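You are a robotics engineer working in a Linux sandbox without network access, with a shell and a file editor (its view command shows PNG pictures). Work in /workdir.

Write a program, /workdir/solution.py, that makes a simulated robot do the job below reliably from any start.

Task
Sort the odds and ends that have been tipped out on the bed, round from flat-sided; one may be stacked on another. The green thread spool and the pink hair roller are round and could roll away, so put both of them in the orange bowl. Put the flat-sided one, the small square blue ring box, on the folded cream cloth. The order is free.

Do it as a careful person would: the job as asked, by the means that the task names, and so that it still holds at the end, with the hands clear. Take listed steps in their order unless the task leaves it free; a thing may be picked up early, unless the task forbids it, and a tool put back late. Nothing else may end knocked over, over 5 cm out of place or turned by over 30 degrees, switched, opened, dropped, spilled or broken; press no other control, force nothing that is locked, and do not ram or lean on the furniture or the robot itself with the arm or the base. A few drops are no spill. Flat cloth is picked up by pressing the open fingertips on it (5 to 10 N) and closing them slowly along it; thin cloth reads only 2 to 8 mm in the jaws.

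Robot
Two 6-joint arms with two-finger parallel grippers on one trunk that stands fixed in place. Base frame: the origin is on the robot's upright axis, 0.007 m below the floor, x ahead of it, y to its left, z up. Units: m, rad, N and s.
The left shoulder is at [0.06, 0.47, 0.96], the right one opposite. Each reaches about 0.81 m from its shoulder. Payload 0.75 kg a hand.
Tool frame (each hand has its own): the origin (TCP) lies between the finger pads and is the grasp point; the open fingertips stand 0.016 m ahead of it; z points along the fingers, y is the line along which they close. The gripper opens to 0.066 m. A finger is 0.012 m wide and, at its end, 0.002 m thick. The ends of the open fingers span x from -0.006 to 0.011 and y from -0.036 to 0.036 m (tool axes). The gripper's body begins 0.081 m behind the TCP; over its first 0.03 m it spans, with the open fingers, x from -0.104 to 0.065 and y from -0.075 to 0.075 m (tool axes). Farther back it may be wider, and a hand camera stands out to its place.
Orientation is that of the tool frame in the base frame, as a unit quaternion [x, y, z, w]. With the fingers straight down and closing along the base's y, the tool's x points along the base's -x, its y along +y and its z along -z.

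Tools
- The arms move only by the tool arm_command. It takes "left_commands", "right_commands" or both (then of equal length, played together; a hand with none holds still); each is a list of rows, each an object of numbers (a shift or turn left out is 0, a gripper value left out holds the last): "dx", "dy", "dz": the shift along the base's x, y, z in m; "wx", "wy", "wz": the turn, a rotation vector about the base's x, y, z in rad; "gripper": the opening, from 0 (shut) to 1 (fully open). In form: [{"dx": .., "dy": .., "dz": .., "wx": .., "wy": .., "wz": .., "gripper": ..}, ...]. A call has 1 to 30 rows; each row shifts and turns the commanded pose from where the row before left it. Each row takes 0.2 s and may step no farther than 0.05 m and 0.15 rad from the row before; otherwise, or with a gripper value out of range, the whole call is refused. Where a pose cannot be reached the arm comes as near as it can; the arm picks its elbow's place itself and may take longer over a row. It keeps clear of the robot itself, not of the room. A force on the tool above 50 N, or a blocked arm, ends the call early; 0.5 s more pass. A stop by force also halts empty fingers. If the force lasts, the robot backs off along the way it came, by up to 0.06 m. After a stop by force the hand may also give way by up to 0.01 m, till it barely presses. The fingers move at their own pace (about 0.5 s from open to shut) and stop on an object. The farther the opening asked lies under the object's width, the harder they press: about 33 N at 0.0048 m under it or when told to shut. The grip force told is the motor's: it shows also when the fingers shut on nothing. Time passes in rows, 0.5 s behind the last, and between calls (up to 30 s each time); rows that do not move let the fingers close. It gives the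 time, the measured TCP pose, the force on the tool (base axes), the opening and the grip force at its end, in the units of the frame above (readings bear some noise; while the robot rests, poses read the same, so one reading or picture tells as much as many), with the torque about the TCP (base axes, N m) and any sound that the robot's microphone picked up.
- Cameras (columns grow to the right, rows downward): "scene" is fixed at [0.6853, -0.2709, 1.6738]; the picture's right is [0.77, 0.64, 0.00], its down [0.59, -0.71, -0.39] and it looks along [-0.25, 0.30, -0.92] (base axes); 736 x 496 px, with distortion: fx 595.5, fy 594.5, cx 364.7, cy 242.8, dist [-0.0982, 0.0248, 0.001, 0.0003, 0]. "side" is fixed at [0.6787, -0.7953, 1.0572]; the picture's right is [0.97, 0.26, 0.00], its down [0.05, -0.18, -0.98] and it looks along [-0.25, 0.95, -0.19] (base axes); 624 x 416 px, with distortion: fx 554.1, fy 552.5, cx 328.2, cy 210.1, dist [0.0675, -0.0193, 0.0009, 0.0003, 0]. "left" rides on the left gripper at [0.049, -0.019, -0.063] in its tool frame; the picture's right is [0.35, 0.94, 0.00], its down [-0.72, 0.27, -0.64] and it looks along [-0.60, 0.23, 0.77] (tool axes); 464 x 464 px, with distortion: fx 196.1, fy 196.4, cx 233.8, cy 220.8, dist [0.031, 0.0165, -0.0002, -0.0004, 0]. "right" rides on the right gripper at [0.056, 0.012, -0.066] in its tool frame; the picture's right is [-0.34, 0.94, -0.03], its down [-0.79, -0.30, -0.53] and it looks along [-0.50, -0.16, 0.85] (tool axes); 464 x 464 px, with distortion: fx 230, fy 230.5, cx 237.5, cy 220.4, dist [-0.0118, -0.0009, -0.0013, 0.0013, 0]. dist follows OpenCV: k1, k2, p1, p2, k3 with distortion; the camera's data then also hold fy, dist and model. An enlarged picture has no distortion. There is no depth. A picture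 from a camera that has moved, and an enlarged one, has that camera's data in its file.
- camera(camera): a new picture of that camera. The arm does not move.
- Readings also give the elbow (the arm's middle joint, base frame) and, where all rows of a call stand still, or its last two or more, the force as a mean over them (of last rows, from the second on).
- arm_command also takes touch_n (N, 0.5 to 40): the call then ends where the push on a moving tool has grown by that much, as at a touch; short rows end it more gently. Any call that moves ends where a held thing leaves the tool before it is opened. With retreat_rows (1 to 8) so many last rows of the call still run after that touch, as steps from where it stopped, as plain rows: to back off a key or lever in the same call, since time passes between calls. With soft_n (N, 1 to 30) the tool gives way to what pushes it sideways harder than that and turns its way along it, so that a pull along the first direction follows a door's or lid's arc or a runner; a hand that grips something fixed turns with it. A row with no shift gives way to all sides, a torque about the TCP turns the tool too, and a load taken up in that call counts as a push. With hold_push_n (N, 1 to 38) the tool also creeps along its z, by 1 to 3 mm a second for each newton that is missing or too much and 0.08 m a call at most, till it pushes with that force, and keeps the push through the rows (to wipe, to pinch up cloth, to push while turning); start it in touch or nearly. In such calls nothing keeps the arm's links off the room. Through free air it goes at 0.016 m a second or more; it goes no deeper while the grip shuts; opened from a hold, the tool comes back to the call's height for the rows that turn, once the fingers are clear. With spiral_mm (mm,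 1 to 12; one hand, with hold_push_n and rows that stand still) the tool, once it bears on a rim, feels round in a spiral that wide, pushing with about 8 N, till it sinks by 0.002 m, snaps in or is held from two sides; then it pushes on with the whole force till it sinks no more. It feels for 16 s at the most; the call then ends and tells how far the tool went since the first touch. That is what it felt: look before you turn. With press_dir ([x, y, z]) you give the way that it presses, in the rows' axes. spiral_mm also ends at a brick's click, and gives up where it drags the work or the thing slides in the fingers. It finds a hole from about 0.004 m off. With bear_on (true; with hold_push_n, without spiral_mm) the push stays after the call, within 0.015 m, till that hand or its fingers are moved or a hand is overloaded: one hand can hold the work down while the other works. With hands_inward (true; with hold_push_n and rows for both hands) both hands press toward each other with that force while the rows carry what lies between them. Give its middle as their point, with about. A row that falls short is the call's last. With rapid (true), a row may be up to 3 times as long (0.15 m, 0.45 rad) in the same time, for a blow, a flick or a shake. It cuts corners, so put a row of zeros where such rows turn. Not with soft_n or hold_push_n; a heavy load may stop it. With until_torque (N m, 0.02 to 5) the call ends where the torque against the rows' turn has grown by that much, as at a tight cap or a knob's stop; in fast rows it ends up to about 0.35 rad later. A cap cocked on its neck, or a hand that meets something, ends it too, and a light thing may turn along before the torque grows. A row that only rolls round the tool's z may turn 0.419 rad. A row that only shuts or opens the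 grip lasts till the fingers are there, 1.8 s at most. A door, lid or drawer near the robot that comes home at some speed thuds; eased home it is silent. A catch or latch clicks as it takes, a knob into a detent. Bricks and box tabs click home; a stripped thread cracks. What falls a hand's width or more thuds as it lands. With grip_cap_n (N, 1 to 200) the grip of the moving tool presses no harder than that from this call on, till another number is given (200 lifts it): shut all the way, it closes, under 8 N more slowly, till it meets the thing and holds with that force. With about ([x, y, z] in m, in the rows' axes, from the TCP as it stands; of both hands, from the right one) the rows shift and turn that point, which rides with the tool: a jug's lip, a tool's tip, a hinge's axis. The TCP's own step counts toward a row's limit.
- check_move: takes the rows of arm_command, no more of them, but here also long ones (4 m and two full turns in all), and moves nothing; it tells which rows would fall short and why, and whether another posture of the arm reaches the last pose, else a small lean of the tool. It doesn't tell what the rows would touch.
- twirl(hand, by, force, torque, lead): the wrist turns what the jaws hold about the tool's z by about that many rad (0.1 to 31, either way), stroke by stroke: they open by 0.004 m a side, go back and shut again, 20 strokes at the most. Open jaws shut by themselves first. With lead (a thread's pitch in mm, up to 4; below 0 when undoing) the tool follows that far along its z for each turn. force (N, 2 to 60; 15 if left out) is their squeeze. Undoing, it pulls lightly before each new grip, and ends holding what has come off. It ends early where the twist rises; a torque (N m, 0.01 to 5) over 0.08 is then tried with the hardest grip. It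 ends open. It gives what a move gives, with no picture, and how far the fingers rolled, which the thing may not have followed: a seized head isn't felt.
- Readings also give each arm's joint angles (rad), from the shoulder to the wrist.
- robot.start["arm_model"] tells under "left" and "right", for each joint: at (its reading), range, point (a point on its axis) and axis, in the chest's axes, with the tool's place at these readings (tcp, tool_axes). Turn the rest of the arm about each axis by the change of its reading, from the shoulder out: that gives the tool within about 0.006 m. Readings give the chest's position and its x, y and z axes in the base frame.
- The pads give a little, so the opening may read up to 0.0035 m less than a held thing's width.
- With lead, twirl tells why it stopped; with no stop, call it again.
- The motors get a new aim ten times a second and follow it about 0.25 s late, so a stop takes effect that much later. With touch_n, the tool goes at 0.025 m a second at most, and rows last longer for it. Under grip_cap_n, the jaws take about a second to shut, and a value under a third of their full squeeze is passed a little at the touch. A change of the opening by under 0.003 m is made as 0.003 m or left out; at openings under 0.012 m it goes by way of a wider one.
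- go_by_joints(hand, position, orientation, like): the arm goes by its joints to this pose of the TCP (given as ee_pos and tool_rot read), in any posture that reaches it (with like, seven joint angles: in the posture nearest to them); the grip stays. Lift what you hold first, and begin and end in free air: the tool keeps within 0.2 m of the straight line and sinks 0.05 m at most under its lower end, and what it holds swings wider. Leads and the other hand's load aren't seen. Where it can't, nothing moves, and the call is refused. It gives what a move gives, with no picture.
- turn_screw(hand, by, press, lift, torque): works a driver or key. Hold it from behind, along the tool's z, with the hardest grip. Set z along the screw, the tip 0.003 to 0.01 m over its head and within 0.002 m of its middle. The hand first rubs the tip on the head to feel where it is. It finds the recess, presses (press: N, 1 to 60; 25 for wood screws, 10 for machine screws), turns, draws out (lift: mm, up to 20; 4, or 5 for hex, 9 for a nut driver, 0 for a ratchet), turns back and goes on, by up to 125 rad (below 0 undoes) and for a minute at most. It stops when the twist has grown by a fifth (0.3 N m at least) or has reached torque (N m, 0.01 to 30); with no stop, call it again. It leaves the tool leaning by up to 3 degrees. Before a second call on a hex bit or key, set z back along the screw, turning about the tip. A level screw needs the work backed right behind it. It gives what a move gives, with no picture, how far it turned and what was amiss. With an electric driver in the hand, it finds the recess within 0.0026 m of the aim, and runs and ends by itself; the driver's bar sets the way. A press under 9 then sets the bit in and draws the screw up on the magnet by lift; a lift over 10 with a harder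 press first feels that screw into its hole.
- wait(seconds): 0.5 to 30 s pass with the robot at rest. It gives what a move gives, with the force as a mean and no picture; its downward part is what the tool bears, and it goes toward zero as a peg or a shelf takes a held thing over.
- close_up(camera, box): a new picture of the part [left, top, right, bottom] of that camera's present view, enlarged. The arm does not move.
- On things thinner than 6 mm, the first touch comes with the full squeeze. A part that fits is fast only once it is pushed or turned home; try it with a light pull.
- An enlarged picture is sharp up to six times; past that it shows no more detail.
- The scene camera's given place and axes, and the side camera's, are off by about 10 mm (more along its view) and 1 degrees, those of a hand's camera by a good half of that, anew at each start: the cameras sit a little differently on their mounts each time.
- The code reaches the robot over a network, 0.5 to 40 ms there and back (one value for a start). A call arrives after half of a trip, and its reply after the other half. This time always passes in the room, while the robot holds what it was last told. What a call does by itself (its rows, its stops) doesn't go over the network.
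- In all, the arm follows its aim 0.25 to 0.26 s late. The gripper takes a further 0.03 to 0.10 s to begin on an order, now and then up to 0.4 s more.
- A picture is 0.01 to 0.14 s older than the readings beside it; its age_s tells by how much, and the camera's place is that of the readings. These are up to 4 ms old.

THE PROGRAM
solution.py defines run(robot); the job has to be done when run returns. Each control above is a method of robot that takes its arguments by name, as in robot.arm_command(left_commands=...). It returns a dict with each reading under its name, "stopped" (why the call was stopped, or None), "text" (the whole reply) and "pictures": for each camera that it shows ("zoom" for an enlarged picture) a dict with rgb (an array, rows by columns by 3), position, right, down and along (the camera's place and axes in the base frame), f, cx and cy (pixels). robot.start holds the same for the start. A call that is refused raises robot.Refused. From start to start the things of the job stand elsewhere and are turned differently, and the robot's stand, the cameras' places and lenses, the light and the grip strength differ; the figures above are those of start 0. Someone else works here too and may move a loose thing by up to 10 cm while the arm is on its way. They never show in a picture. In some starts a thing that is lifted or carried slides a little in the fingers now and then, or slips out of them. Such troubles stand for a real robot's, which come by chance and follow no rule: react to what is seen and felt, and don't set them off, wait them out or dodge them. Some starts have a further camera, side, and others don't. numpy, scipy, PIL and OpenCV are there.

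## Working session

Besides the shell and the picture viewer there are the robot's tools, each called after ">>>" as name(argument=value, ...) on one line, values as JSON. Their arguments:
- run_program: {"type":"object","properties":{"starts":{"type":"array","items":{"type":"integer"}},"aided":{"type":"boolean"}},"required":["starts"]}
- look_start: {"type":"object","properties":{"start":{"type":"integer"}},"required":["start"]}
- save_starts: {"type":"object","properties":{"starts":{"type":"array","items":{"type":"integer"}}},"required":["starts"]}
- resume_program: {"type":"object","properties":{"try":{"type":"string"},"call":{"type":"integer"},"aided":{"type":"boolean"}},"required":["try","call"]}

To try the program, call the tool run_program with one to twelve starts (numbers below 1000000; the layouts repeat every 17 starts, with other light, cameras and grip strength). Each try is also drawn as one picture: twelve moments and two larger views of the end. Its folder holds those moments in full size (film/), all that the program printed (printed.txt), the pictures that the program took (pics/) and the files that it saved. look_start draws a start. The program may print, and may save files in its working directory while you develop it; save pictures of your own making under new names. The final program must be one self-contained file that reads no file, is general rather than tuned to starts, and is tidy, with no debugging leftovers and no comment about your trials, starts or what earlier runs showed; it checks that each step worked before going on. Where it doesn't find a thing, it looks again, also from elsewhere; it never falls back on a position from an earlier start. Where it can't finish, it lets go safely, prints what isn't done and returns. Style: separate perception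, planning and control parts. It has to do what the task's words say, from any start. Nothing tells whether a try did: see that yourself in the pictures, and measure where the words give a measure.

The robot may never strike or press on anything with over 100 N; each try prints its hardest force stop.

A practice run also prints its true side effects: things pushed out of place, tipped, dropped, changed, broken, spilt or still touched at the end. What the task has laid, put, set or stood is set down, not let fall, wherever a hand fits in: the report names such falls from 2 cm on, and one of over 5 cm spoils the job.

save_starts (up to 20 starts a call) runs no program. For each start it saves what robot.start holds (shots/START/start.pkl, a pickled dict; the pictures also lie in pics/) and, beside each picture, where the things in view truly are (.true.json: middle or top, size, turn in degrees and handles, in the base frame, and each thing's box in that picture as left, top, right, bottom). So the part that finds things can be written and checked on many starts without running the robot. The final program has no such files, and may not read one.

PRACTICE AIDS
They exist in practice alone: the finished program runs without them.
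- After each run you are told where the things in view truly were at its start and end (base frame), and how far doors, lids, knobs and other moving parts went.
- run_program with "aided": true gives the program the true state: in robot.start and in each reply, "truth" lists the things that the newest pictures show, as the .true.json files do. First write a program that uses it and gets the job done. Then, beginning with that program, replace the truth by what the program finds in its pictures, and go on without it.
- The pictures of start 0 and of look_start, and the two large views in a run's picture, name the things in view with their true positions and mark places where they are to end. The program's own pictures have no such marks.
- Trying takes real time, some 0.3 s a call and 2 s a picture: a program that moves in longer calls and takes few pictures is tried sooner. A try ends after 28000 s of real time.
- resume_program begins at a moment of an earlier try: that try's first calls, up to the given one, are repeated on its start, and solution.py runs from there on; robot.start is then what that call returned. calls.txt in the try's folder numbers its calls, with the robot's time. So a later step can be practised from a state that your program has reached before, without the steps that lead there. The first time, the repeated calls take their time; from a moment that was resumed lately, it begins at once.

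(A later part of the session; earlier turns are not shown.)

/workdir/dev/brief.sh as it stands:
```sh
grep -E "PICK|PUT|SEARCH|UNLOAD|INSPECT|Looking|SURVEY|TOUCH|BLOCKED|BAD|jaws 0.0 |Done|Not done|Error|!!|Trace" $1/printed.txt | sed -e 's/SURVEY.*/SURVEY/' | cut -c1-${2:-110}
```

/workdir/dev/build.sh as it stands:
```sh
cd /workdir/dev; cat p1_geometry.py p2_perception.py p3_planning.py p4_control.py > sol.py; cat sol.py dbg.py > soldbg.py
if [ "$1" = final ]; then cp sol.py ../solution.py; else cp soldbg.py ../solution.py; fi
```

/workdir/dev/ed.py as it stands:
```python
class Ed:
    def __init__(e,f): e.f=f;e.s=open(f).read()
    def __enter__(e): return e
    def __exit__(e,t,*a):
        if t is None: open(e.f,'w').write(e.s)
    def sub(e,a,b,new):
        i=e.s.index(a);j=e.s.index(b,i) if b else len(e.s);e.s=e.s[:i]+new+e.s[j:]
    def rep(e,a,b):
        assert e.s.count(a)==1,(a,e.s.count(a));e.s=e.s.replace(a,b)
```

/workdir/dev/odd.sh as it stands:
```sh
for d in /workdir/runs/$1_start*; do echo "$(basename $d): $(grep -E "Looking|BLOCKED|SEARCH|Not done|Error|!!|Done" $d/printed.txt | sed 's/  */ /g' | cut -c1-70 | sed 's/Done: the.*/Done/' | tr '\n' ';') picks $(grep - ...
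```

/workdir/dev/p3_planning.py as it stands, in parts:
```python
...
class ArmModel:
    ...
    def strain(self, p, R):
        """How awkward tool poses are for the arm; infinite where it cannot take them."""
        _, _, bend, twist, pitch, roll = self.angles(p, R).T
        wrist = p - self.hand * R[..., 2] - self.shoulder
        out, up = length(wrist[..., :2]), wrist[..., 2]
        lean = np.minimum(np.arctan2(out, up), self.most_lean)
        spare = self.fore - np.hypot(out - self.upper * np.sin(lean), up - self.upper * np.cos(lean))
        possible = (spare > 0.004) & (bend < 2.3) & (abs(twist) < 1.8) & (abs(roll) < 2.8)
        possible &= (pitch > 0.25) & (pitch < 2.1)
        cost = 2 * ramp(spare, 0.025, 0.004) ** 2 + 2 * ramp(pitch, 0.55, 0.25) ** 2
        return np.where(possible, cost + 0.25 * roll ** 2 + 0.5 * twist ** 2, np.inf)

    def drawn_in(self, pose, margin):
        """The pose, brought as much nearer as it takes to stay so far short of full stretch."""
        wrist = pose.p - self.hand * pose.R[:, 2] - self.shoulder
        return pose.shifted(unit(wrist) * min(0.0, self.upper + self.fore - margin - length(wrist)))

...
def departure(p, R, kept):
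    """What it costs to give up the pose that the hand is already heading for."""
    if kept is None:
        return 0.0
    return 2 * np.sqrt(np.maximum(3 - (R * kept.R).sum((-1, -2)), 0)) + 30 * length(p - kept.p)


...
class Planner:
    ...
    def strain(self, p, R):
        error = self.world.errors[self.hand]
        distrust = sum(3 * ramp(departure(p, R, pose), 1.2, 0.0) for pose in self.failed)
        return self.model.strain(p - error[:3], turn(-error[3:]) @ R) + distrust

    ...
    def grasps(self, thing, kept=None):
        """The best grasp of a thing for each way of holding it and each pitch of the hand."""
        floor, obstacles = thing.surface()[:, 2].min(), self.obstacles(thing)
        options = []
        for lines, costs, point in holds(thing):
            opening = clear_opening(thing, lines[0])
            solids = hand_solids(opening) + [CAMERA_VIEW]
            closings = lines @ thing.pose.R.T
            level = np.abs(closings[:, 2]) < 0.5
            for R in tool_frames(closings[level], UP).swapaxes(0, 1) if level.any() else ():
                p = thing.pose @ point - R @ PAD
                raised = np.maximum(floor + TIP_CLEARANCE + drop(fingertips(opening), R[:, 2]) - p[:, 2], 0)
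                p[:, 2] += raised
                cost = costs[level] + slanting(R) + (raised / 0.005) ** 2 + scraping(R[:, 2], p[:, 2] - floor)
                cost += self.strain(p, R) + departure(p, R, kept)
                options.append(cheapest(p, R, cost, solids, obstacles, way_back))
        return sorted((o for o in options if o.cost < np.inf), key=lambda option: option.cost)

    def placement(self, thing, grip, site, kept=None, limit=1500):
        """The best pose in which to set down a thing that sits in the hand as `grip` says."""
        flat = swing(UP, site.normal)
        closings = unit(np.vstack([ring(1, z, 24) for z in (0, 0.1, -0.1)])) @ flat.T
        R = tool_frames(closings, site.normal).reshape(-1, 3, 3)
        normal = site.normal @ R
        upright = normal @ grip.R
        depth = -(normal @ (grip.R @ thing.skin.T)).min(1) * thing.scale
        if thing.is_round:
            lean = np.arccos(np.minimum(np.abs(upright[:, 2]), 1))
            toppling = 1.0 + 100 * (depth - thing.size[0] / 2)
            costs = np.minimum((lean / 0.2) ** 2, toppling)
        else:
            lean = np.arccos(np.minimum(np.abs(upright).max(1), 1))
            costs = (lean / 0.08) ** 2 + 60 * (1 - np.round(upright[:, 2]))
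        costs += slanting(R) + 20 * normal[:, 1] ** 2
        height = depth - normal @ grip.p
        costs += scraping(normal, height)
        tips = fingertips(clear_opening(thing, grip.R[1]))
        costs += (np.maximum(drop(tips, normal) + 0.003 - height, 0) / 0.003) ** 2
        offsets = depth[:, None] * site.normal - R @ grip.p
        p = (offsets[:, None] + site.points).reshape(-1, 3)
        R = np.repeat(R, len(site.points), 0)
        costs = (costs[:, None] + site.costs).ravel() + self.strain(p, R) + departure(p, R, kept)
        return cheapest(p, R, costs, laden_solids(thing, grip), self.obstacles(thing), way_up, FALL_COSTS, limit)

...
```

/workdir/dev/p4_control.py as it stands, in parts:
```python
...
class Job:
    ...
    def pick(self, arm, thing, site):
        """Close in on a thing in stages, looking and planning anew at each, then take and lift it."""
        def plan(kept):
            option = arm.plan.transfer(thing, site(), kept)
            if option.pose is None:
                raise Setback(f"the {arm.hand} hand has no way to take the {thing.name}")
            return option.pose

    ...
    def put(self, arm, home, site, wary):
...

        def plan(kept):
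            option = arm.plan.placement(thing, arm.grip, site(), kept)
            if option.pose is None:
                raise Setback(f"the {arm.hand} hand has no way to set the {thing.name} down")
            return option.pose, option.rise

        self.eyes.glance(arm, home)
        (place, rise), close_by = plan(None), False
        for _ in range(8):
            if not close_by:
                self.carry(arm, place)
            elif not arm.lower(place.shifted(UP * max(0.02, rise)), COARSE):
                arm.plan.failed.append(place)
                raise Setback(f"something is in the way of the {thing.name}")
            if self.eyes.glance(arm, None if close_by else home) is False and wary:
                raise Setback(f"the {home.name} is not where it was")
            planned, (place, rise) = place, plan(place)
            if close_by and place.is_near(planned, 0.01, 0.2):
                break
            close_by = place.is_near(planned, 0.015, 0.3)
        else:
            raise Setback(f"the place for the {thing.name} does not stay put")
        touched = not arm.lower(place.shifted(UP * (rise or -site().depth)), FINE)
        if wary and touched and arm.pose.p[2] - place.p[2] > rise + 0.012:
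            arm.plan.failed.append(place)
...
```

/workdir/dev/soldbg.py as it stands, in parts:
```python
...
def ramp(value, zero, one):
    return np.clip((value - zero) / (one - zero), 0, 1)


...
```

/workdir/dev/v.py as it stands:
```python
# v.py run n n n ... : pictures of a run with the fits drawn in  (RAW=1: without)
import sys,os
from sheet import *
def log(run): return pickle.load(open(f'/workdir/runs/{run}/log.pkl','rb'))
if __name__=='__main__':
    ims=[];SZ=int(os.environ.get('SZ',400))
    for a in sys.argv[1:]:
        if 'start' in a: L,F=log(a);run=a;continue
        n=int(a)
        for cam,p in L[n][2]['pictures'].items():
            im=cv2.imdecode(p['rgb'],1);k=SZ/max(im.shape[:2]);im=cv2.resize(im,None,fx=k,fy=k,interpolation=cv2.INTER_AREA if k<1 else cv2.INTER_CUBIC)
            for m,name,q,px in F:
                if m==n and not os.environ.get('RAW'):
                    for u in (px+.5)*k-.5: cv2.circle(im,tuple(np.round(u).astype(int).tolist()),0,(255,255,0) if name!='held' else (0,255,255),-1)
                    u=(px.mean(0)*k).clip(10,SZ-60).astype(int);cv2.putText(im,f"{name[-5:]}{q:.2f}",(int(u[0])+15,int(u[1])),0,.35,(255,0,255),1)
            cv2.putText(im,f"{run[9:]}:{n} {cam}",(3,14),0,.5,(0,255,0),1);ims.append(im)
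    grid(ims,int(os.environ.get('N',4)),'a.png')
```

>>> run_program(starts=[1], aided=true)

```text
start 1: the program ran to its end; ended at 75 s after 27 calls; force stops 0; side effects: none; picture: runs/010_start1/film.png
truly, at the start (base frame, m): thread spool middle [0.448, -0.082, 0.786], turned 7.0 degrees; drip bowl middle [0.504, -0.311, 0.741], turned 0.0 degrees; hair roller middle [0.447, -0.165, 0.743], turned -142.0 degrees; ring box middle [0.449, -0.082, 0.73], turned 4.0 degrees; polishing cloth middle [0.474, 0.11, 0.721], turned 4.0 degrees; ring box lid middle [0.447, -0.082, 0.75], turned to -0.0 degrees (shut 0.0, open 100.0); cork middle [0.542, -0.165, 0.716], turned -12.0 degrees
truly, at the end (base frame, m): thread spool middle [0.448, -0.082, 0.786], turned 7.0 degrees; drip bowl middle [0.504, -0.311, 0.741], turned 0.0 degrees; hair roller middle [0.447, -0.165, 0.743], turned -142.0 degrees; ring box middle [0.449, -0.082, 0.73], turned 4.0 degrees; polishing cloth middle [0.474, 0.11, 0.721], turned 4.0 degrees; cork middle [0.542, -0.165, 0.716], turned -12.0 degrees; ring box lid middle [0.447, -0.082, 0.75], turned to -0.0 degrees (shut 0.0, open 100.0)
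truly, parts that move: ring box lid turns from 0 (shut) to 100 (open) degrees: -0 at the start, -0 to -0 on the way, -0 at the end
[41, 50, 51, -26, 77, 143] [ 0.52 -0.18  0.92] short [ 1.67 -0.54  7.9 ] [ 1.66 -1.01 -0.08] [0.723, 0.705, 0.0, 1.065, -0.463, 1.37, 2.492]
[30, 50, 55, 0, 75, 160] [ 0.51 -0.21  0.88] short [-0.94  1.55 -0.26] [ 0.51 -0.27 -0.16] [0.522, 0.682, 0.0, 1.145, -0.003, 1.321, 2.789]
[47, 35, 94, -58, 43, 158] [ 0.47 -0.2   0.87] short [ 1.02 -0.57 -0.85] [-0.43  0.63  0.71] [0.826, 0.414, 0.0, 1.84, -1.026, 0.754, 2.787]
[30, 35, 94, -100, 40, 100] [ 0.59 -0.31  0.94] short [-0.25  0.85  0.54] [-1.36 -0.36 -1.08] [0.51, 0.405, 0.0, 1.847, -1.768, 0.66, 1.768]
[20, 15, 130, 0, 25, 0] [ 0.33 -0.37  0.81] short [-0.62 -0.19 -6.1 ] [-0.43  0.52  0.09] [0.346, 0.044, 0.0, 2.466, 0.012, 0.449, -0.012]
[20, 15, 130, -70, 35, 150] [ 0.39 -0.46  0.85] short [ 0.56 -0.83 -1.08] [0.84 0.21 0.23] [0.363, 0.07, 0.0, 2.463, -1.225, 0.632, 2.628]
[20, 40, 80, 0, 16, 160] [ 0.62 -0.27  0.9 ] short [0.91 0.59 7.86] [ 1.21 -1.49  0.28] [0.354, 0.518, 0.0, 1.576, -0.047, 0.309, 2.836]
[-4, 38, 91, 60, 49, -158] [ 0.54 -0.37  0.87] short [-0.08  0.1  -4.68] [-1.4  -0.38 -0.99] [-0.079, 0.473, 0.0, 1.768, 1.049, 0.894, -2.758]
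[0, 38, 91, 100, 49, -120] [ 0.6  -0.32  0.95] short [-0.6  -1.48 -1.13] [ 0.02  1.44 -0.33] [0.002, 0.471, 0.0, 1.784, 1.77, 0.864, -2.129]
[20, 50, 40, 0, 115, -160] [ 0.48 -0.32  0.98] short [-1.08 -0.23  2.4 ] [ 0.54 -1.17  0.92] [0.347, 0.703, 0.0, 0.86, 0.003, 2.035, -2.779]
[20, 50, 40, 0, 115, 0] [ 0.48 -0.32  0.98] short [-0.88 -1.03 -0.7 ] [-1.1   0.88 -0.21] [0.346, 0.661, 0.0, 0.915, 0.01, 1.981, -0.005]
```

```bash
cd /workdir/dev; sed -i 's/(abs(roll) < 2.8)/(abs(roll) < 2.9)/' p3_planning.py; sh build.sh
```

```text
(no output)
```

>>> run_program(starts=[1001,1002,1003,1004,1005,1006,25,500007,500008,500009,500010,61], aided=true)

```text
start 1001: the program ran to its end; ended at 177 s after 148 calls; force stops 0; side effects: none; picture: runs/011_start1001/film.png
truly, at the start (base frame, m): thread spool middle [0.486, -0.052, 0.781], turned 10.0 degrees; drip bowl middle [0.549, -0.281, 0.735], turned 5.0 degrees; hair roller middle [0.466, -0.13, 0.738], turned -58.0 degrees; ring box middle [0.487, -0.052, 0.725], turned 6.0 degrees; polishing cloth middle [0.502, 0.141, 0.716], turned 6.0 degrees; ring box lid middle [0.485, -0.052, 0.745], turned to -0.0 degrees (shut 0.0, open 100.0); cork middle [0.603, -0.126, 0.712], turned 26.0 degrees
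truly, at the end (base frame, m): thread spool middle [0.52, -0.298, 0.718], turned -108.0 degrees; drip bowl middle [0.551, -0.281, 0.735], turned 5.0 degrees; hair roller middle [0.563, -0.283, 0.725], turned -53.0 degrees; ring box middle [0.504, 0.139, 0.735], turned 26.0 degrees; polishing cloth middle [0.502, 0.142, 0.716], turned 6.0 degrees
truly, parts that move: ring box lid turns from 0 (shut) to 100 (open) degrees: -0 at the start, -0 to -0 on the way, -0 at the end

start 1002: the program ran to its end; ended at 172 s after 149 calls; force stops 0; side effects: none; picture: runs/011_start1002/film.png
truly, at the start (base frame, m): thread spool middle [0.428, -0.037, 0.768], turned 5.0 degrees; drip bowl middle [0.49, -0.262, 0.723], turned 17.0 degrees; hair roller middle [0.417, -0.12, 0.725], turned 121.0 degrees; ring box middle [0.43, -0.036, 0.712], turned 5.0 degrees; polishing cloth middle [0.451, 0.156, 0.704], turned 5.0 degrees; ring box lid middle [0.429, -0.037, 0.732], turned to -0.0 degrees (shut 0.0, open 100.0); cork middle [0.546, -0.122, 0.699], turned -30.0 degrees
truly, at the end (base frame, m): thread spool middle [0.464, -0.288, 0.705], turned -35.0 degrees; drip bowl middle [0.493, -0.261, 0.724], turned 18.0 degrees; hair roller middle [0.507, -0.258, 0.713], turned 119.0 degrees; ring box middle [0.452, 0.149, 0.722], turned 46.0 degrees; polishing cloth middle [0.451, 0.156, 0.704], turned 5.0 degrees
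truly, parts that move: ring box lid turns from 0 (shut) to 100 (open) degrees: -0 at the start, -0 to -0 on the way, -0 at the end

start 1003: the program ran to its end; ended at 186 s after 142 calls; force stops 0; side effects: none; picture: runs/011_start1003/film.png
truly, at the start (base frame, m): thread spool middle [0.551, 0.02, 0.785], turned 6.0 degrees; drip bowl middle [0.608, -0.212, 0.74], turned 4.0 degrees; hair roller middle [0.549, -0.044, 0.744], turned -41.0 degrees; ring box middle [0.552, 0.02, 0.729], turned 3.0 degrees; polishing cloth middle [0.577, 0.212, 0.72], turned 3.0 degrees; ring box lid middle [0.55, 0.019, 0.749], turned to -0.0 degrees (shut 0.0, open 100.0)
truly, at the end (base frame, m): thread spool middle [0.624, -0.221, 0.727], turned -47.0 degrees; drip bowl middle [0.61, -0.212, 0.74], turned 5.0 degrees; hair roller middle [0.602, -0.19, 0.73], turned 31.0 degrees; ring box middle [0.578, 0.207, 0.739], turned 17.0 degrees; polishing cloth middle [0.577, 0.212, 0.72], turned 3.0 degrees
truly, parts that move: ring box lid turns from 0 (shut) to 100 (open) degrees: -0 at the start, -0 to 0.1 on the way, -0 at the end

start 1004: the program ran to its end; ended at 177 s after 149 calls; force stops 0; side effects: none; picture: runs/011_start1004/film.png
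truly, at the start (base frame, m): thread spool middle [0.447, -0.082, 0.786], turned 4.0 degrees; drip bowl middle [0.505, -0.311, 0.741], turned 2.0 degrees; hair roller middle [0.445, -0.166, 0.743], turned -142.0 degrees; ring box middle [0.449, -0.082, 0.73], turned 4.0 degrees; polishing cloth middle [0.474, 0.11, 0.721], turned 4.0 degrees; ring box lid middle [0.448, -0.082, 0.75], turned to -0.0 degrees (shut 0.0, open 100.0); cork middle [0.542, -0.165, 0.716], turned -12.0 degrees
truly, at the end (base frame, m): thread spool middle [0.486, -0.342, 0.723], turned 69.0 degrees; drip bowl middle [0.508, -0.31, 0.741], turned 2.0 degrees; hair roller middle [0.508, -0.296, 0.731], turned 99.0 degrees; ring box middle [0.477, 0.107, 0.74], turned 16.0 degrees; polishing cloth middle [0.474, 0.11, 0.721], turned 4.0 degrees
truly, parts that move: ring box lid turns from 0 (shut) to 100 (open) degrees: -0 at the start, -0 to 0.1 on the way, -0 at the end

start 1005: the program ran to its end; ended at 186 s after 145 calls; force stops 0; side effects: none; picture: runs/011_start1005/film.png
truly, at the start (base frame, m): thread spool middle [0.419, -0.138, 0.787], turned -4.0 degrees; drip bowl middle [0.423, -0.368, 0.742], turned -14.0 degrees; hair roller middle [0.45, -0.201, 0.746], turned 95.0 degrees; ring box middle [0.419, -0.138, 0.732], turned -7.0 degrees; polishing cloth middle [0.478, 0.047, 0.723], turned -7.0 degrees; ring box lid middle [0.418, -0.138, 0.752], turned to -0.0 degrees (shut 0.0, open 100.0); cork middle [0.509, -0.253, 0.718], turned -44.0 degrees
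truly, at the end (base frame, m): thread spool middle [0.396, -0.37, 0.726], turned -80.0 degrees; drip bowl middle [0.423, -0.368, 0.742], turned -14.0 degrees; hair roller middle [0.452, -0.365, 0.733], turned -17.0 degrees; ring box middle [0.471, 0.037, 0.74], turned -31.0 degrees; polishing cloth middle [0.478, 0.047, 0.723], turned -7.0 degrees
truly, parts that move: ring box lid turns from 0 (shut) to 100 (open) degrees: -0 at the start, -0 to -0 on the way, -0 at the end

start 1006: the program ran to its end; ended at 180 s after 143 calls; force stops 0; side effects: none; picture: runs/011_start1006/film.png
truly, at the start (base frame, m): thread spool middle [0.396, -0.135, 0.781], turned -3.0 degrees; drip bowl middle [0.414, -0.368, 0.736], turned -15.0 degrees; hair roller middle [0.369, -0.215, 0.738], turned -105.0 degrees; ring box middle [0.398, -0.135, 0.725], turned -6.0 degrees; polishing cloth middle [0.453, 0.05, 0.717], turned -6.0 degrees; ring box lid middle [0.397, -0.136, 0.746], turned to -0.0 degrees (shut 0.0, open 100.0); cork middle [0.499, -0.224, 0.713], turned 31.0 degrees
truly, at the end (base frame, m): thread spool middle [0.387, -0.37, 0.72], turned -32.0 degrees; drip bowl middle [0.415, -0.368, 0.736], turned -15.0 degrees; hair roller middle [0.435, -0.396, 0.724], turned 98.0 degrees; ring box middle [0.444, 0.035, 0.734], turned -29.0 degrees; polishing cloth middle [0.453, 0.051, 0.717], turned -5.0 degrees
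truly, parts that move: ring box lid turns from 0 (shut) to 100 (open) degrees: -0 at the start, -0 to -0 on the way, -0 at the end

start 25: the program ran to its end; ended at 177 s after 140 calls; force stops 0; side effects: none; picture: runs/011_start25/film.png
truly, at the start (base frame, m): thread spool middle [0.431, -0.11, 0.772], turned -4.0 degrees; drip bowl middle [0.44, -0.343, 0.727], turned -10.0 degrees; hair roller middle [0.496, -0.171, 0.73], turned 52.0 degrees; ring box middle [0.431, -0.109, 0.716], turned -6.0 degrees; polishing cloth middle [0.489, 0.075, 0.708], turned -6.0 degrees; ring box lid middle [0.43, -0.11, 0.736], turned to -0.0 degrees (shut 0.0, open 100.0); cork middle [0.538, -0.215, 0.704], turned -36.0 degrees
truly, at the end (base frame, m): thread spool middle [0.413, -0.341, 0.711], turned -72.0 degrees; drip bowl middle [0.44, -0.343, 0.727], turned -10.0 degrees; hair roller middle [0.466, -0.357, 0.717], turned 30.0 degrees; ring box middle [0.481, 0.066, 0.725], turned -46.0 degrees; polishing cloth middle [0.489, 0.076, 0.708], turned -6.0 degrees
truly, parts that move: ring box lid turns from 0 (shut) to 100 (open) degrees: -0 at the start, -0 to -0 on the way, -0 at the end

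start 500007: the program ran to its end; ended at 184 s after 148 calls; force stops 0; side effects: none; picture: runs/011_start500007/film.png
truly, at the start (base frame, m): thread spool middle [0.397, -0.136, 0.781], turned -3.0 degrees; drip bowl middle [0.415, -0.368, 0.736], turned -16.0 degrees; hair roller middle [0.36, -0.214, 0.738], turned -106.0 degrees; ring box middle [0.398, -0.135, 0.725], turned -6.0 degrees; polishing cloth middle [0.453, 0.05, 0.717], turned -6.0 degrees; ring box lid middle [0.396, -0.136, 0.746], turned to -0.0 degrees (shut 0.0, open 100.0); cork middle [0.499, -0.225, 0.713], turned 31.0 degrees
truly, at the end (base frame, m): thread spool middle [0.388, -0.383, 0.719], turned -13.0 degrees; drip bowl middle [0.415, -0.368, 0.736], turned -16.0 degrees; hair roller middle [0.417, -0.335, 0.728], turned -72.0 degrees; ring box middle [0.444, 0.036, 0.734], turned -29.0 degrees; polishing cloth middle [0.453, 0.051, 0.717], turned -5.0 degrees
truly, parts that move: ring box lid turns from 0 (shut) to 100 (open) degrees: -0 at the start, -0 to -0 on the way, -0 at the end

start 500008: the program ran to its end; ended at 174 s after 145 calls; force stops 0; side effects: none; picture: runs/011_start500008/film.png
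truly, at the start (base frame, m): thread spool middle [0.413, -0.121, 0.78], turned -6.0 degrees; drip bowl middle [0.433, -0.359, 0.735], turned -6.0 degrees; hair roller middle [0.387, -0.197, 0.738], turned -132.0 degrees; ring box middle [0.415, -0.121, 0.725], turned -6.0 degrees; polishing cloth middle [0.471, 0.065, 0.716], turned -6.0 degrees; ring box lid middle [0.414, -0.121, 0.745], turned to -0.0 degrees (shut 0.0, open 100.0); cork middle [0.505, -0.212, 0.711], turned -18.0 degrees
truly, at the end (base frame, m): thread spool middle [0.411, -0.373, 0.719], turned -26.0 degrees; drip bowl middle [0.433, -0.359, 0.735], turned -6.0 degrees; hair roller middle [0.446, -0.335, 0.727], turned -135.0 degrees; ring box middle [0.456, 0.052, 0.733], turned -30.0 degrees; polishing cloth middle [0.47, 0.065, 0.716], turned -6.0 degrees
truly, parts that move: ring box lid turns from 0 (shut) to 100 (open) degrees: -0 at the start, -0 to -0 on the way, -0 at the end

start 500009: the program ran to its end; ended at 168 s after 145 calls; force stops 0; side effects: none; picture: runs/011_start500009/film.png
truly, at the start (base frame, m): thread spool middle [0.451, -0.123, 0.774], turned 1.0 degrees; drip bowl middle [0.471, -0.358, 0.728], turned -3.0 degrees; hair roller middle [0.453, -0.191, 0.733], turned 104.0 degrees; ring box middle [0.45, -0.121, 0.718], turned -3.0 degrees; polishing cloth middle [0.498, 0.067, 0.71], turned -3.0 degrees; ring box lid middle [0.449, -0.121, 0.739], turned to -0.0 degrees (shut 0.0, open 100.0); cork middle [0.557, -0.237, 0.705], turned -4.0 degrees
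truly, at the end (base frame, m): thread spool middle [0.437, -0.375, 0.711], turned -17.0 degrees; drip bowl middle [0.473, -0.358, 0.729], turned -2.0 degrees; hair roller middle [0.491, -0.358, 0.719], turned 85.0 degrees; ring box middle [0.489, 0.051, 0.727], turned -31.0 degrees; polishing cloth middle [0.497, 0.067, 0.71], turned -3.0 degrees
truly, parts that move: ring box lid turns from 0 (shut) to 100 (open) degrees: -0 at the start, -0 to -0 on the way, -0 at the end

start 500010: the program ran to its end; ended at 185 s after 149 calls; force stops 0; side effects: none; picture: runs/011_start500010/film.png
truly, at the start (base frame, m): thread spool middle [0.479, -0.133, 0.783], turned 0.0 degrees; drip bowl middle [0.512, -0.37, 0.738], turned -2.0 degrees; hair roller middle [0.445, -0.228, 0.738], turned -39.0 degrees; ring box middle [0.48, -0.134, 0.728], turned -2.0 degrees; polishing cloth middle [0.525, 0.055, 0.719], turned -2.0 degrees; ring box lid middle [0.478, -0.134, 0.748], turned to -0.0 degrees (shut 0.0, open 100.0); cork middle [0.572, -0.236, 0.714], turned 3.0 degrees
truly, at the end (base frame, m): thread spool middle [0.488, -0.382, 0.722], turned 14.0 degrees; drip bowl middle [0.512, -0.37, 0.738], turned -2.0 degrees; hair roller middle [0.52, -0.35, 0.729], turned -18.0 degrees; ring box middle [0.513, 0.039, 0.735], turned -43.0 degrees; polishing cloth middle [0.525, 0.055, 0.719], turned -2.0 degrees
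truly, parts that move: ring box lid turns from 0 (shut) to 100 (open) degrees: -0 at the start, -0 to -0 on the way, -0 at the end

start 61: the program ran to its end; ended at 256 s after 172 calls; force stops 0; side effects: none; picture: runs/011_start61/film.png
truly, at the start (base frame, m): thread spool middle [0.437, 0.093, 0.78], turned 41.0 degrees; drip bowl middle [0.606, -0.065, 0.735], turned 31.0 degrees; hair roller middle [0.471, -0.001, 0.735], turned 164.0 degrees; ring box middle [0.437, 0.093, 0.725], turned 39.0 degrees; polishing cloth middle [0.348, 0.265, 0.716], turned 39.0 degrees; ring box lid middle [0.436, 0.092, 0.745], turned to -0.0 degrees (shut 0.0, open 100.0); cork middle [0.574, 0.089, 0.712], turned 80.0 degrees
truly, at the end (base frame, m): thread spool middle [0.59, -0.084, 0.719], turned 34.0 degrees; drip bowl middle [0.599, -0.067, 0.735], turned 38.0 degrees; hair roller middle [0.623, -0.038, 0.727], turned -152.0 degrees; ring box middle [0.348, 0.267, 0.735], turned 44.0 degrees; polishing cloth middle [0.348, 0.265, 0.716], turned 39.0 degrees; ring box lid middle [0.347, 0.265, 0.755], turned to -0.0 degrees (shut 0.0, open 100.0)
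truly, parts that move: ring box lid turns from 0 (shut) to 100 (open) degrees: -0 at the start, -0 to -0 on the way, -0 at the end
```

```bash
cd /workdir; sh dev/odd.sh 011
```

```text
011_start1001: Done; picks 3 bad 0 miss 0
011_start1002: Done; picks 3 bad 2 miss 0
011_start1003: Done; picks 3 bad 2 miss 0
011_start1004: Done; picks 3 bad 0 miss 0
011_start1005: Done; picks 3 bad 0 miss 1
011_start1006: Done; picks 3 bad 5 miss 0
011_start25: Done; picks 3 bad 0 miss 1
011_start500007: Done; picks 3 bad 11 miss 2
011_start500008: Done; picks 3 bad 0 miss 2
011_start500009: Done; picks 3 bad 1 miss 0
011_start500010: Done; picks 3 bad 3 miss 1
011_start61: Looking again: the bowl is not where it was;Done; picks 3 bad 0 miss 2
```

```bash
cd /workdir; sh dev/brief.sh runs/011_start61 | sed 's/  */ /g'; grep -E "MISS|place|bowl  .*MOVED" runs/011_start61/printed.txt | sed 's/  */ /g' | cut -c1-100;  grep -E "MISS|BAD|TOUCH" runs/011_start500007/printed.txt | sed 's/  */ /g' | cut -c1-100
```

```text
[ 9 6.6] SURVEY
[ 11 17.7] INSPECT right bowl
[ 15 21.7] PICK right thread spool 
[ 27 42.7] jaws 0.0 0.0257 23.9
[ 28 44.2] PUT right bowl 
[ 50 68.0] TOUCHED True 1,1,13 load at 596,-68,717 axis 6,-3,100 tilt 25
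[ 61 83.7] SURVEY
[ 61 83.7] INSPECT right bowl
[ 61 83.7] PICK right hair roller 
[ 73 126.3] jaws 0.0 0.0257 25.0
[ 74 127.8] PUT right bowl 
Looking again: the bowl is not where it was
[ 82 137.6] SURVEY
[ 82 137.6] PUT right bowl 
[114 195.3] TOUCHED True 2,2,15 load at 615,-33,727 axis -15,-23,96 tilt 41
[124 207.2] SURVEY
[128 214.1] INSPECT left cloth
[133 218.5] PICK left ring box 
[149 234.3] jaws 0.0 0.0488 24.6
[150 235.8] PUT left cloth 
[163 246.0] TOUCHED False 1,1,3 load at 346,271,744 axis -1,-5,100 tilt 6
[172 254.4] SURVEY
Done: the spool and the roller are in the bowl, the ring box is on the cloth.
[ 5 6.6] see scene bowl q0.92 p 616,-60,725 z -1,-11,99 s1.00 err 10,5,-10 MOVED 
[ 29 44.2] place 11.0 597,-68,736 rise 0.0 gap 1 q [ 34. 82. 25. 11. 50. -15.] cpu 1.6
[ 32 49.8] place 11.2 597,-70,735 rise 0.0 gap 1 q [ 34. 81. 26. 11. 49. -15.] cpu 1.6
[ 42 60.4] place 10.9 596,-70,735 rise 0.0 gap 1 q [ 34. 81. 26. 11. 49. -15.] cpu 1.6
[ 75 127.8] place 14.3 621,-48,737 rise 0.008 gap 7 q [ 37. 80. 33. 0. 27. -172.] cpu 2.0
[ 78 134.3] MISS bowl [0.22]
[ 83 137.6] MISS thread spool [0.07]
[ 83 137.6] place 14.8 611,-41,738 rise 0.0 gap 1 q [ 34. 81. 33. 30. 31. 132.] cpu 2.0
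[ 87 155.1] place 10.2 609,-40,738 rise 0.0 gap 4 q [ 34. 83. 27. 20. 38. 142.] cpu 0.3
[ 97 164.1] place 12.5 610,-40,738 rise 0.0 gap 3 q [ 35. 83. 27. 15. 38. 162.] cpu 0.5
[ 99 167.9] place 15.0 609,-41,738 rise 0.0 gap 1 q [ 34. 80. 34. 30. 30. 132.] cpu 0.9
[101 172.8] place 12.4 610,-40,738 rise 0.0 gap 3 q [ 35. 83. 27. 15. 38. 162.] cpu 0.5
[103 177.4] place 14.9 609,-41,738 rise 0.0 gap 1 q [ 34. 80. 34. 30. 30. 132.] cpu 0.8
[105 182.3] place 12.4 610,-40,738 rise 0.0 gap 3 q [ 35. 83. 27. 15. 38. 162.] cpu 0.5
[107 187.1] place 14.9 610,-41,738 rise 0.0 gap 1 q [ 34. 80. 34. 30. 30. 132.] cpu 0.8
[108 187.1] place 14.3 609,-41,738 rise 0.0 gap 1 q [ 34. 80. 34. 30. 30. 132.] cpu 0.7
[151 235.8] place 0.3 348,266,752 rise 0.0 gap 99 q [-37. 36. 113. 6. 26. 3.] cpu 0.0
[154 239.4] place 0.4 348,266,752 rise 0.0 gap 99 q [-37. 36. 113. 6. 26. 3.] cpu 0.0
[156 240.7] place 0.4 348,266,752 rise 0.0 gap 99 q [-37. 36. 113. 6. 26. 3.] cpu 0.0
[ 5 6.5] see scene bowl q0.83 p 392,-350,697 z -7,-9,99 s1.00 err -23,18,-39 MOVED BAD
[ 6 6.5] see scene spool q0.84 p 380,-116,736 z -5,-2,100 s1.00 err -17,20,-45 MOVED BAD
[ 6 6.5] see scene ng box q0.95 p 378,-115,685 z -4,-0,100 s1.01 err -19,20,-48 MOVED BAD
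[ 7 6.5] see scene roller q0.83 p 340,-195,701 z -6,-13,99 s1.00 err -20,19,-37 MOVED BAD
[ 8 6.5] see scene cork q0.96 p 479,-206,678 z -6,-0,100 s1.00 err -20,19,-35 MOVED BAD
[ 12 17.3] see right ng box q0.85 p 389,-137,709 z -5,2,100 s1.00 err -9,-2,-24 BAD
[ 12 17.3] see right roller q0.77 p 353,-214,719 z -5,-10,99 s1.00 err -7,-0,-19 BAD
[ 12 17.3] see right cork q0.94 p 492,-226,695 z -7,1,100 s0.99 err -7,-1,-18 BAD
[ 14 18.8] MISS thread spool [0.25]
[ 14 18.8] see right ng box q0.87 p 391,-133,715 z -7,2,100 s0.99 err -6,1,-17 BAD
[ 17 24.5] see right ng box q0.77 p 393,-130,715 z -6,1,100 s0.99 err -4,5,-18 BAD
[ 19 26.8] see right ng box q0.88 p 393,-131,715 z -6,1,100 s0.99 err -5,4,-17 BAD
[ 51 58.9] TOUCHED True 0,-1,12 load at 388,-379,707 axis -4,-9,100 tilt 14
[ 80 115.3] MISS thread spool [0.01]
[ 98 132.5] TOUCHED True 3,2,12 load at 410,-333,716 axis -3,-27,96 tilt 22
[138 173.2] TOUCHED False 0,-1,1 load at 438,44,734 axis -8,-6,100 tilt 19
```

```bash
cd /workdir/dev; SZ=380 python v.py 011_start61 78 87 108 117; grep glance ../runs/011_start61/printed.txt | sed -n 9,24p | cut -c1-50 | sed 's/  */ /g' | tr '\n' ';'
```

```text
[ 53 71.6] glance r 4,-0,-3,1,2,2 cpu 5.9;[ 65 107.6] glance r 2,-7,-6,-2,5,0 cpu 0.3;[ 67 115.3] glance r 3,-6,-6,-1,4,0 cpu 0.3;[ 72 124.6] glance r 3,-6,-7,-1,4,0 cpu 0.2;[ 75 127.8] glance r 3,-6,-7,-1,4,0 cpu 0.2;[ 78 134.3] glance r 2,-4,-5,-1,4,0 cpu 0.4;[ 83 137.6] glance r 0,-3,-4,-1,4,0 cpu 0.2;[ 87 155.1] glance r 7,0,-3,-0,3,1 cpu 0.2;[ 97 164.1] glance r 5,-1,-3,0,2,1 cpu 0.2;[ 99 167.9] glance r 4,-2,-3,0,2,1 cpu 0.2;[101 172.8] glance r 5,-1,-3,0,2,1 cpu 0.2;[103 177.4] glance r 5,-2,-3,0,2,1 cpu 0.2;[105 182.3] glance r 5,-1,-3,0,2,1 cpu 0.2;[107 187.1] glance r 4,-2,-3,0,2,1 cpu 0.2;[108 187.1] glance r 4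,-2,-3,0,2,1 cpu 0.2;[117 198.3] glance r 5,-1,-3,0,2,1 cpu 0.3;
```

View /workdir/view/a.png

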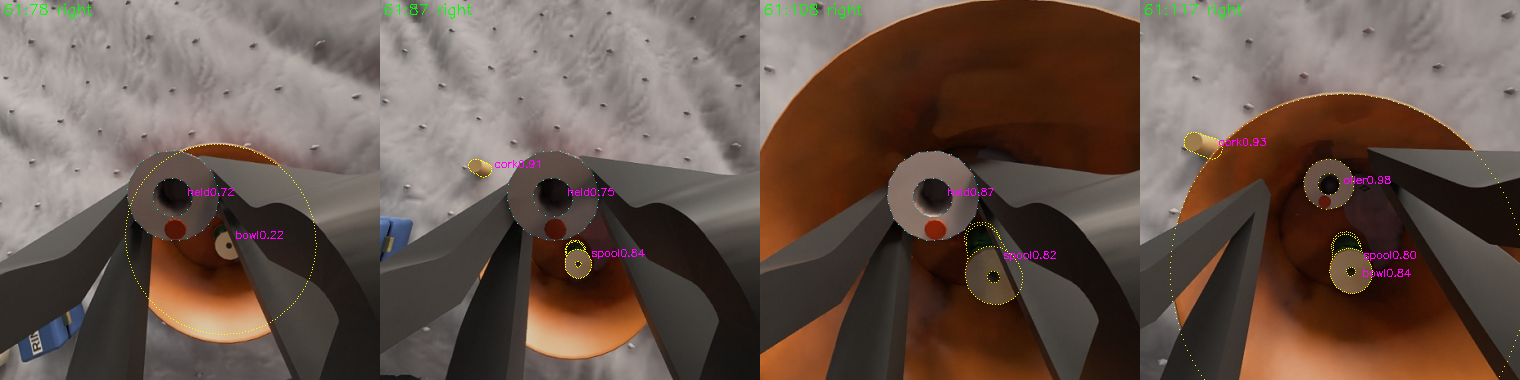

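```bash
cd /workdir/dev; cat > /tmp/e11.py <<'EOF'
from ed import Ed
with Ed('p3_planning.py') as e:
    e.sub('''        possible = (spare > 0.004)''','''    def drawn_in''','''        possible = (spare > 0) & (bend < 2.3) & (abs(twist) < 1.8) & (abs(pitch - 1.15) < 0.95) & (abs(roll) < 2.9)
        cost = 2 * ramp(spare, 0.025, 0.004) ** 2 + 3 * ramp(spare, 0.004, 0.0) + 4 * ramp(pitch, 0.55, 0.2) ** 2
        cost += 0.5 * twist ** 2 + 0.25 * roll ** 2 + 3 * ramp(abs(roll), 2.0, 2.9)
        return np.where(possible, cost, np.inf)

''')
    e.rep('''    def placement(self, thing, grip, site, kept=None, limit=1500):''','''    def placement(self, thing, grip, site, kept=None, loyalty=1, limit=1500):''')
    e.rep('''self.strain(p, R) + departure(p, R, kept)
        return cheapest''','''self.strain(p, R) + loyalty * departure(p, R, kept)
        return cheapest''')
with Ed('p4_control.py') as e:
    e.rep('''        def plan(kept):
            option = arm.plan.placement(thing, arm.grip, site(), kept)
''','''        def plan(kept, loyalty):
            option = arm.plan.placement(thing, arm.grip, site(), kept, loyalty)
''')
    e.rep('''        (place, rise), close_by = plan(None), False
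        for _ in range(8):
''','''        (place, rise), close_by = plan(None, 0), False
        for stage in range(1, 9):
''')
    e.rep('place, plan(place)','place, plan(place, stage)')
EOF
PYTHONPATH=. python /tmp/e11.py && sh build.sh; python -c "print([(s,s%17) for s in (78,95,112,63,80,97,34,51)])"
```

```text
[(78, 10), (95, 10), (112, 10), (63, 12), (80, 12), (97, 12), (34, 0), (51, 0)]
```

>>> run_program(starts=[78,95,112,63,80,97,34,51], aided=true)

```text
start 78: the program ran to its end; ended at 189 s after 140 calls; force stops 0; side effects: none; picture: runs/012_start78/film.png
truly, at the start (base frame, m): thread spool middle [0.436, 0.092, 0.78], turned 42.0 degrees; drip bowl middle [0.606, -0.065, 0.735], turned 31.0 degrees; hair roller middle [0.47, 0.004, 0.736], turned 163.0 degrees; ring box middle [0.437, 0.093, 0.725], turned 39.0 degrees; polishing cloth middle [0.348, 0.265, 0.716], turned 39.0 degrees; ring box lid middle [0.436, 0.092, 0.745], turned to -0.0 degrees (shut 0.0, open 100.0); cork middle [0.574, 0.089, 0.712], turned 80.0 degrees
truly, at the end (base frame, m): thread spool middle [0.572, -0.089, 0.718], turned 63.0 degrees; drip bowl middle [0.606, -0.065, 0.735], turned 31.0 degrees; hair roller middle [0.611, -0.074, 0.723], turned 160.0 degrees; ring box middle [0.348, 0.263, 0.734], turned 0.0 degrees; polishing cloth middle [0.348, 0.265, 0.716], turned 39.0 degrees; ring box lid middle [0.346, 0.261, 0.754], turned to -0.0 degrees (shut 0.0, open 100.0)
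truly, parts that move: ring box lid turns from 0 (shut) to 100 (open) degrees: -0 at the start, -0 to -0 on the way, -0 at the end

start 95: the program ran to its end; ended at 347 s after 244 calls; force stops 0; side effects: none; picture: runs/012_start95/film.png
truly, at the start (base frame, m): thread spool middle [0.436, 0.093, 0.78], turned 40.0 degrees; drip bowl middle [0.606, -0.064, 0.735], turned 32.0 degrees; hair roller middle [0.471, 0.0, 0.736], turned 163.0 degrees; ring box middle [0.437, 0.093, 0.725], turned 39.0 degrees; polishing cloth middle [0.348, 0.265, 0.716], turned 39.0 degrees; ring box lid middle [0.436, 0.092, 0.745], turned to -0.0 degrees (shut 0.0, open 100.0); cork middle [0.574, 0.089, 0.712], turned 80.0 degrees
truly, at the end (base frame, m): thread spool middle [0.674, 0.096, 0.692], turned -92.0 degrees; drip bowl middle [0.605, -0.071, 0.735], turned 35.0 degrees; hair roller middle [0.608, -0.088, 0.721], turned 148.0 degrees; ring box middle [0.348, 0.262, 0.734], turned 47.0 degrees; polishing cloth middle [0.348, 0.265, 0.716], turned 39.0 degrees; ring box lid middle [0.347, 0.26, 0.754], turned to -0.0 degrees (shut 0.0, open 100.0)
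truly, parts that move: ring box lid turns from 0 (shut) to 100 (open) degrees: -0 at the start, -0 to -0 on the way, -0 at the end

start 112: the program ran to its end; ended at 569 s after 390 calls; force stops 0; side effects: none; picture: runs/012_start112/film.png
truly, at the start (base frame, m): thread spool middle [0.436, 0.093, 0.78], turned 40.0 degrees; drip bowl middle [0.606, -0.065, 0.735], turned 31.0 degrees; hair roller middle [0.47, 0.004, 0.736], turned 163.0 degrees; ring box middle [0.437, 0.093, 0.725], turned 39.0 degrees; polishing cloth middle [0.348, 0.265, 0.716], turned 39.0 degrees; ring box lid middle [0.436, 0.092, 0.745], turned to -0.0 degrees (shut 0.0, open 100.0); cork middle [0.574, 0.089, 0.712], turned 80.0 degrees
truly, at the end (base frame, m): thread spool middle [0.66, 0.163, 0.695], turned -103.0 degrees; drip bowl middle [0.606, -0.065, 0.735], turned 31.0 degrees; hair roller middle [0.611, -0.084, 0.721], turned 147.0 degrees; ring box middle [0.351, 0.259, 0.734], turned 46.0 degrees; polishing cloth middle [0.347, 0.265, 0.716], turned 39.0 degrees; ring box lid middle [0.35, 0.257, 0.754], turned to -0.0 degrees (shut 0.0, open 100.0)
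truly, parts that move: ring box lid turns from 0 (shut) to 100 (open) degrees: -0 at the start, -0 to -0 on the way, -0 at the end

start 63: the simulator could not run this start; take another

start 80: the program ran to its end; ended at 205 s after 160 calls; force stops 0; side effects: none; picture: runs/012_start80/film.png
truly, at the start (base frame, m): thread spool middle [0.47, -0.084, 0.773], turned 0.0 degrees; drip bowl middle [0.497, -0.322, 0.728], turned -2.0 degrees; hair roller middle [0.509, -0.224, 0.704], turned 28.0 degrees; ring box middle [0.471, -0.083, 0.718], turned -4.0 degrees; polishing cloth middle [0.521, 0.104, 0.709], turned -4.0 degrees; ring box lid middle [0.47, -0.084, 0.738], turned to -0.0 degrees (shut 0.0, open 100.0); cork middle [0.57, -0.161, 0.705], turned -17.0 degrees
truly, at the end (base frame, m): thread spool middle [0.461, -0.342, 0.71], turned 84.0 degrees; drip bowl middle [0.497, -0.322, 0.728], turned -2.0 degrees; hair roller middle [0.501, -0.319, 0.703], turned 133.0 degrees; ring box middle [0.51, 0.077, 0.725], turned -31.0 degrees; polishing cloth middle [0.52, 0.105, 0.709], turned -4.0 degrees
truly, parts that move: ring box lid turns from 0 (shut) to 100 (open) degrees: -0 at the start, -0 to -0 on the way, -0 at the end

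start 97: the program ran to its end; ended at 176 s after 145 calls; force stops 0; side effects: none; picture: runs/012_start97/film.png
truly, at the start (base frame, m): thread spool middle [0.471, -0.083, 0.773], turned -1.0 degrees; drip bowl middle [0.497, -0.321, 0.728], turned -4.0 degrees; hair roller middle [0.493, -0.173, 0.729], turned -37.0 degrees; ring box middle [0.472, -0.083, 0.718], turned -4.0 degrees; polishing cloth middle [0.521, 0.104, 0.709], turned -4.0 degrees; ring box lid middle [0.47, -0.083, 0.738], turned to -0.0 degrees (shut 0.0, open 100.0); cork middle [0.57, -0.161, 0.705], turned -17.0 degrees
truly, at the end (base frame, m): thread spool middle [0.478, -0.32, 0.713], turned -82.0 degrees; drip bowl middle [0.498, -0.321, 0.728], turned -4.0 degrees; hair roller middle [0.526, -0.322, 0.719], turned 19.0 degrees; ring box middle [0.518, 0.101, 0.727], turned -31.0 degrees; polishing cloth middle [0.521, 0.104, 0.709], turned -4.0 degrees
truly, parts that move: ring box lid turns from 0 (shut) to 100 (open) degrees: -0 at the start, -0 to -0 on the way, -0 at the end

start 34: the program ran to its end; ended at 181 s after 151 calls; force stops 0; side effects: none; picture: runs/012_start34/film.png
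truly, at the start (base frame, m): thread spool middle [0.551, 0.019, 0.785], turned 6.0 degrees; drip bowl middle [0.607, -0.213, 0.74], turned 3.0 degrees; hair roller middle [0.549, -0.044, 0.744], turned -41.0 degrees; ring box middle [0.551, 0.02, 0.729], turned 3.0 degrees; polishing cloth middle [0.577, 0.212, 0.72], turned 3.0 degrees; ring box lid middle [0.55, 0.019, 0.749], turned to -0.0 degrees (shut 0.0, open 100.0)
truly, at the end (base frame, m): thread spool middle [0.625, -0.218, 0.727], turned -42.0 degrees; drip bowl middle [0.607, -0.213, 0.74], turned 3.0 degrees; hair roller middle [0.589, -0.193, 0.729], turned 66.0 degrees; ring box middle [0.58, 0.205, 0.739], turned 2.0 degrees; polishing cloth middle [0.577, 0.212, 0.72], turned 3.0 degrees
truly, parts that move: ring box lid turns from 0 (shut) to 100 (open) degrees: -0 at the start, -0 to -0 on the way, -0 at the end

start 51: the program ran to its end; ended at 184 s after 161 calls; force stops 0; side effects: none; picture: runs/012_start51/film.png
truly, at the start (base frame, m): thread spool middle [0.551, 0.019, 0.785], turned 6.0 degrees; drip bowl middle [0.608, -0.212, 0.74], turned 4.0 degrees; hair roller middle [0.549, -0.043, 0.744], turned -41.0 degrees; ring box middle [0.551, 0.02, 0.729], turned 3.0 degrees; polishing cloth middle [0.577, 0.212, 0.72], turned 3.0 degrees; ring box lid middle [0.55, 0.019, 0.749], turned to -0.0 degrees (shut 0.0, open 100.0); cork middle [0.638, -0.072, 0.715], turned -9.0 degrees
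truly, at the end (base frame, m): thread spool middle [0.609, -0.228, 0.725], turned -49.0 degrees; drip bowl middle [0.61, -0.214, 0.74], turned 5.0 degrees; hair roller middle [0.59, -0.195, 0.728], turned -2.0 degrees; ring box middle [0.575, 0.217, 0.739], turned 61.0 degrees; polishing cloth middle [0.577, 0.212, 0.72], turned 4.0 degrees
truly, parts that move: ring box lid turns from 0 (shut) to 100 (open) degrees: -0 at the start, -0 to -0 on the way, -0 at the end
```

```bash
cd /workdir; sh dev/odd.sh 012
```

```text
012_start112: [ 53 63.1] SEARCH right thread spool;[ 62 95.2] SEARCH right bowl;[ 65 102.1] SEARCH left thread spool;Looking again: no hand can take the thread spool to the bowl;[160 215.4] SEARCH right bowl;[163 223.7] SEARCH left thread spool;Looking again: no hand can take the thread spool to the bowl;[182 256.4] BLOCKED True -3,9,16;[189 266.7] BLOCKED True -1,7,15;[196 278.2] BLOCKED True 5,2,15;[206 299.9] BLOCKED True 3,-2,15;[214 309.6] BLOCKED True 4,-3,14;[228 331.1] BLOCKED True 2,-4,14;Looking again: the hand does not come round the thread spool;[248 361.8] BLOCKED True 2,-1,13;[256 370.6] BLOCKED True 3,-4,13;[263 384.8] BLOCKED True 2,-5,14;[271 394.5] BLOCKED True 1,-2,14;[279 403.8] BLOCKED True 3,-5,14;[286 417.1] BLOCKED True 5,-0,14;[298 436.9] BLOCKED True 2,-2,11;[307 445.4] BLOCKED True 3,-3,11;Looking again: the hand does not come round the thread spool;[329 481.7] BLOCKED True 2,-5,11;[336 493.2] BLOCKED True 2,-2,13;[344 504.4] BLOCKED True 2,-3,11;[351 516.8] BLOCKED True 4,-0,14;[365 537.8] BLOCKED True 2,-3,10;[373 545.9] BLOCKED True 4,-5,9;[380 553.1] BLOCKED True 2,-2,10;Looking again: the hand does not come round the thread spool;Not done: the thread spool is not seen in its place (bowl).; picks 6 bad 5 miss 3
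012_start34: Done; picks 3 bad 0 miss 0
012_start51: Looking again: the ring box has touched down too early;Done; picks 3 bad 3 miss 2
012_start78: Done; picks 3 bad 0 miss 0
012_start80: [115 145.2] SEARCH right hair roller;Done; picks 3 bad 0 miss 2
012_start95: [ 93 113.8] SEARCH right thread spool;[108 161.6] SEARCH left thread spool;[200 279.9] SEARCH right bowl;[203 288.7] SEARCH left thread spool;Looking again: no hand can take the thread spool to the bowl;[211 298.9] SEARCH right bowl;[214 307.5] SEARCH left thread spool;Looking again: no hand can take the thread spool to the bowl;[222 314.8] SEARCH right bowl;[225 323.4] SEARCH left thread spool;Looking again: no hand can take the thread spool to the bowl;[233 330.5] SEARCH right bowl;[236 339.0] SEARCH left thread spool;Looking again: no hand can take the thread spool to the bowl;Not done: the thread spool is not seen in its place (bowl).; picks 4 bad 6 miss 9
012_start97: Done; picks 3 bad 0 miss 0
```

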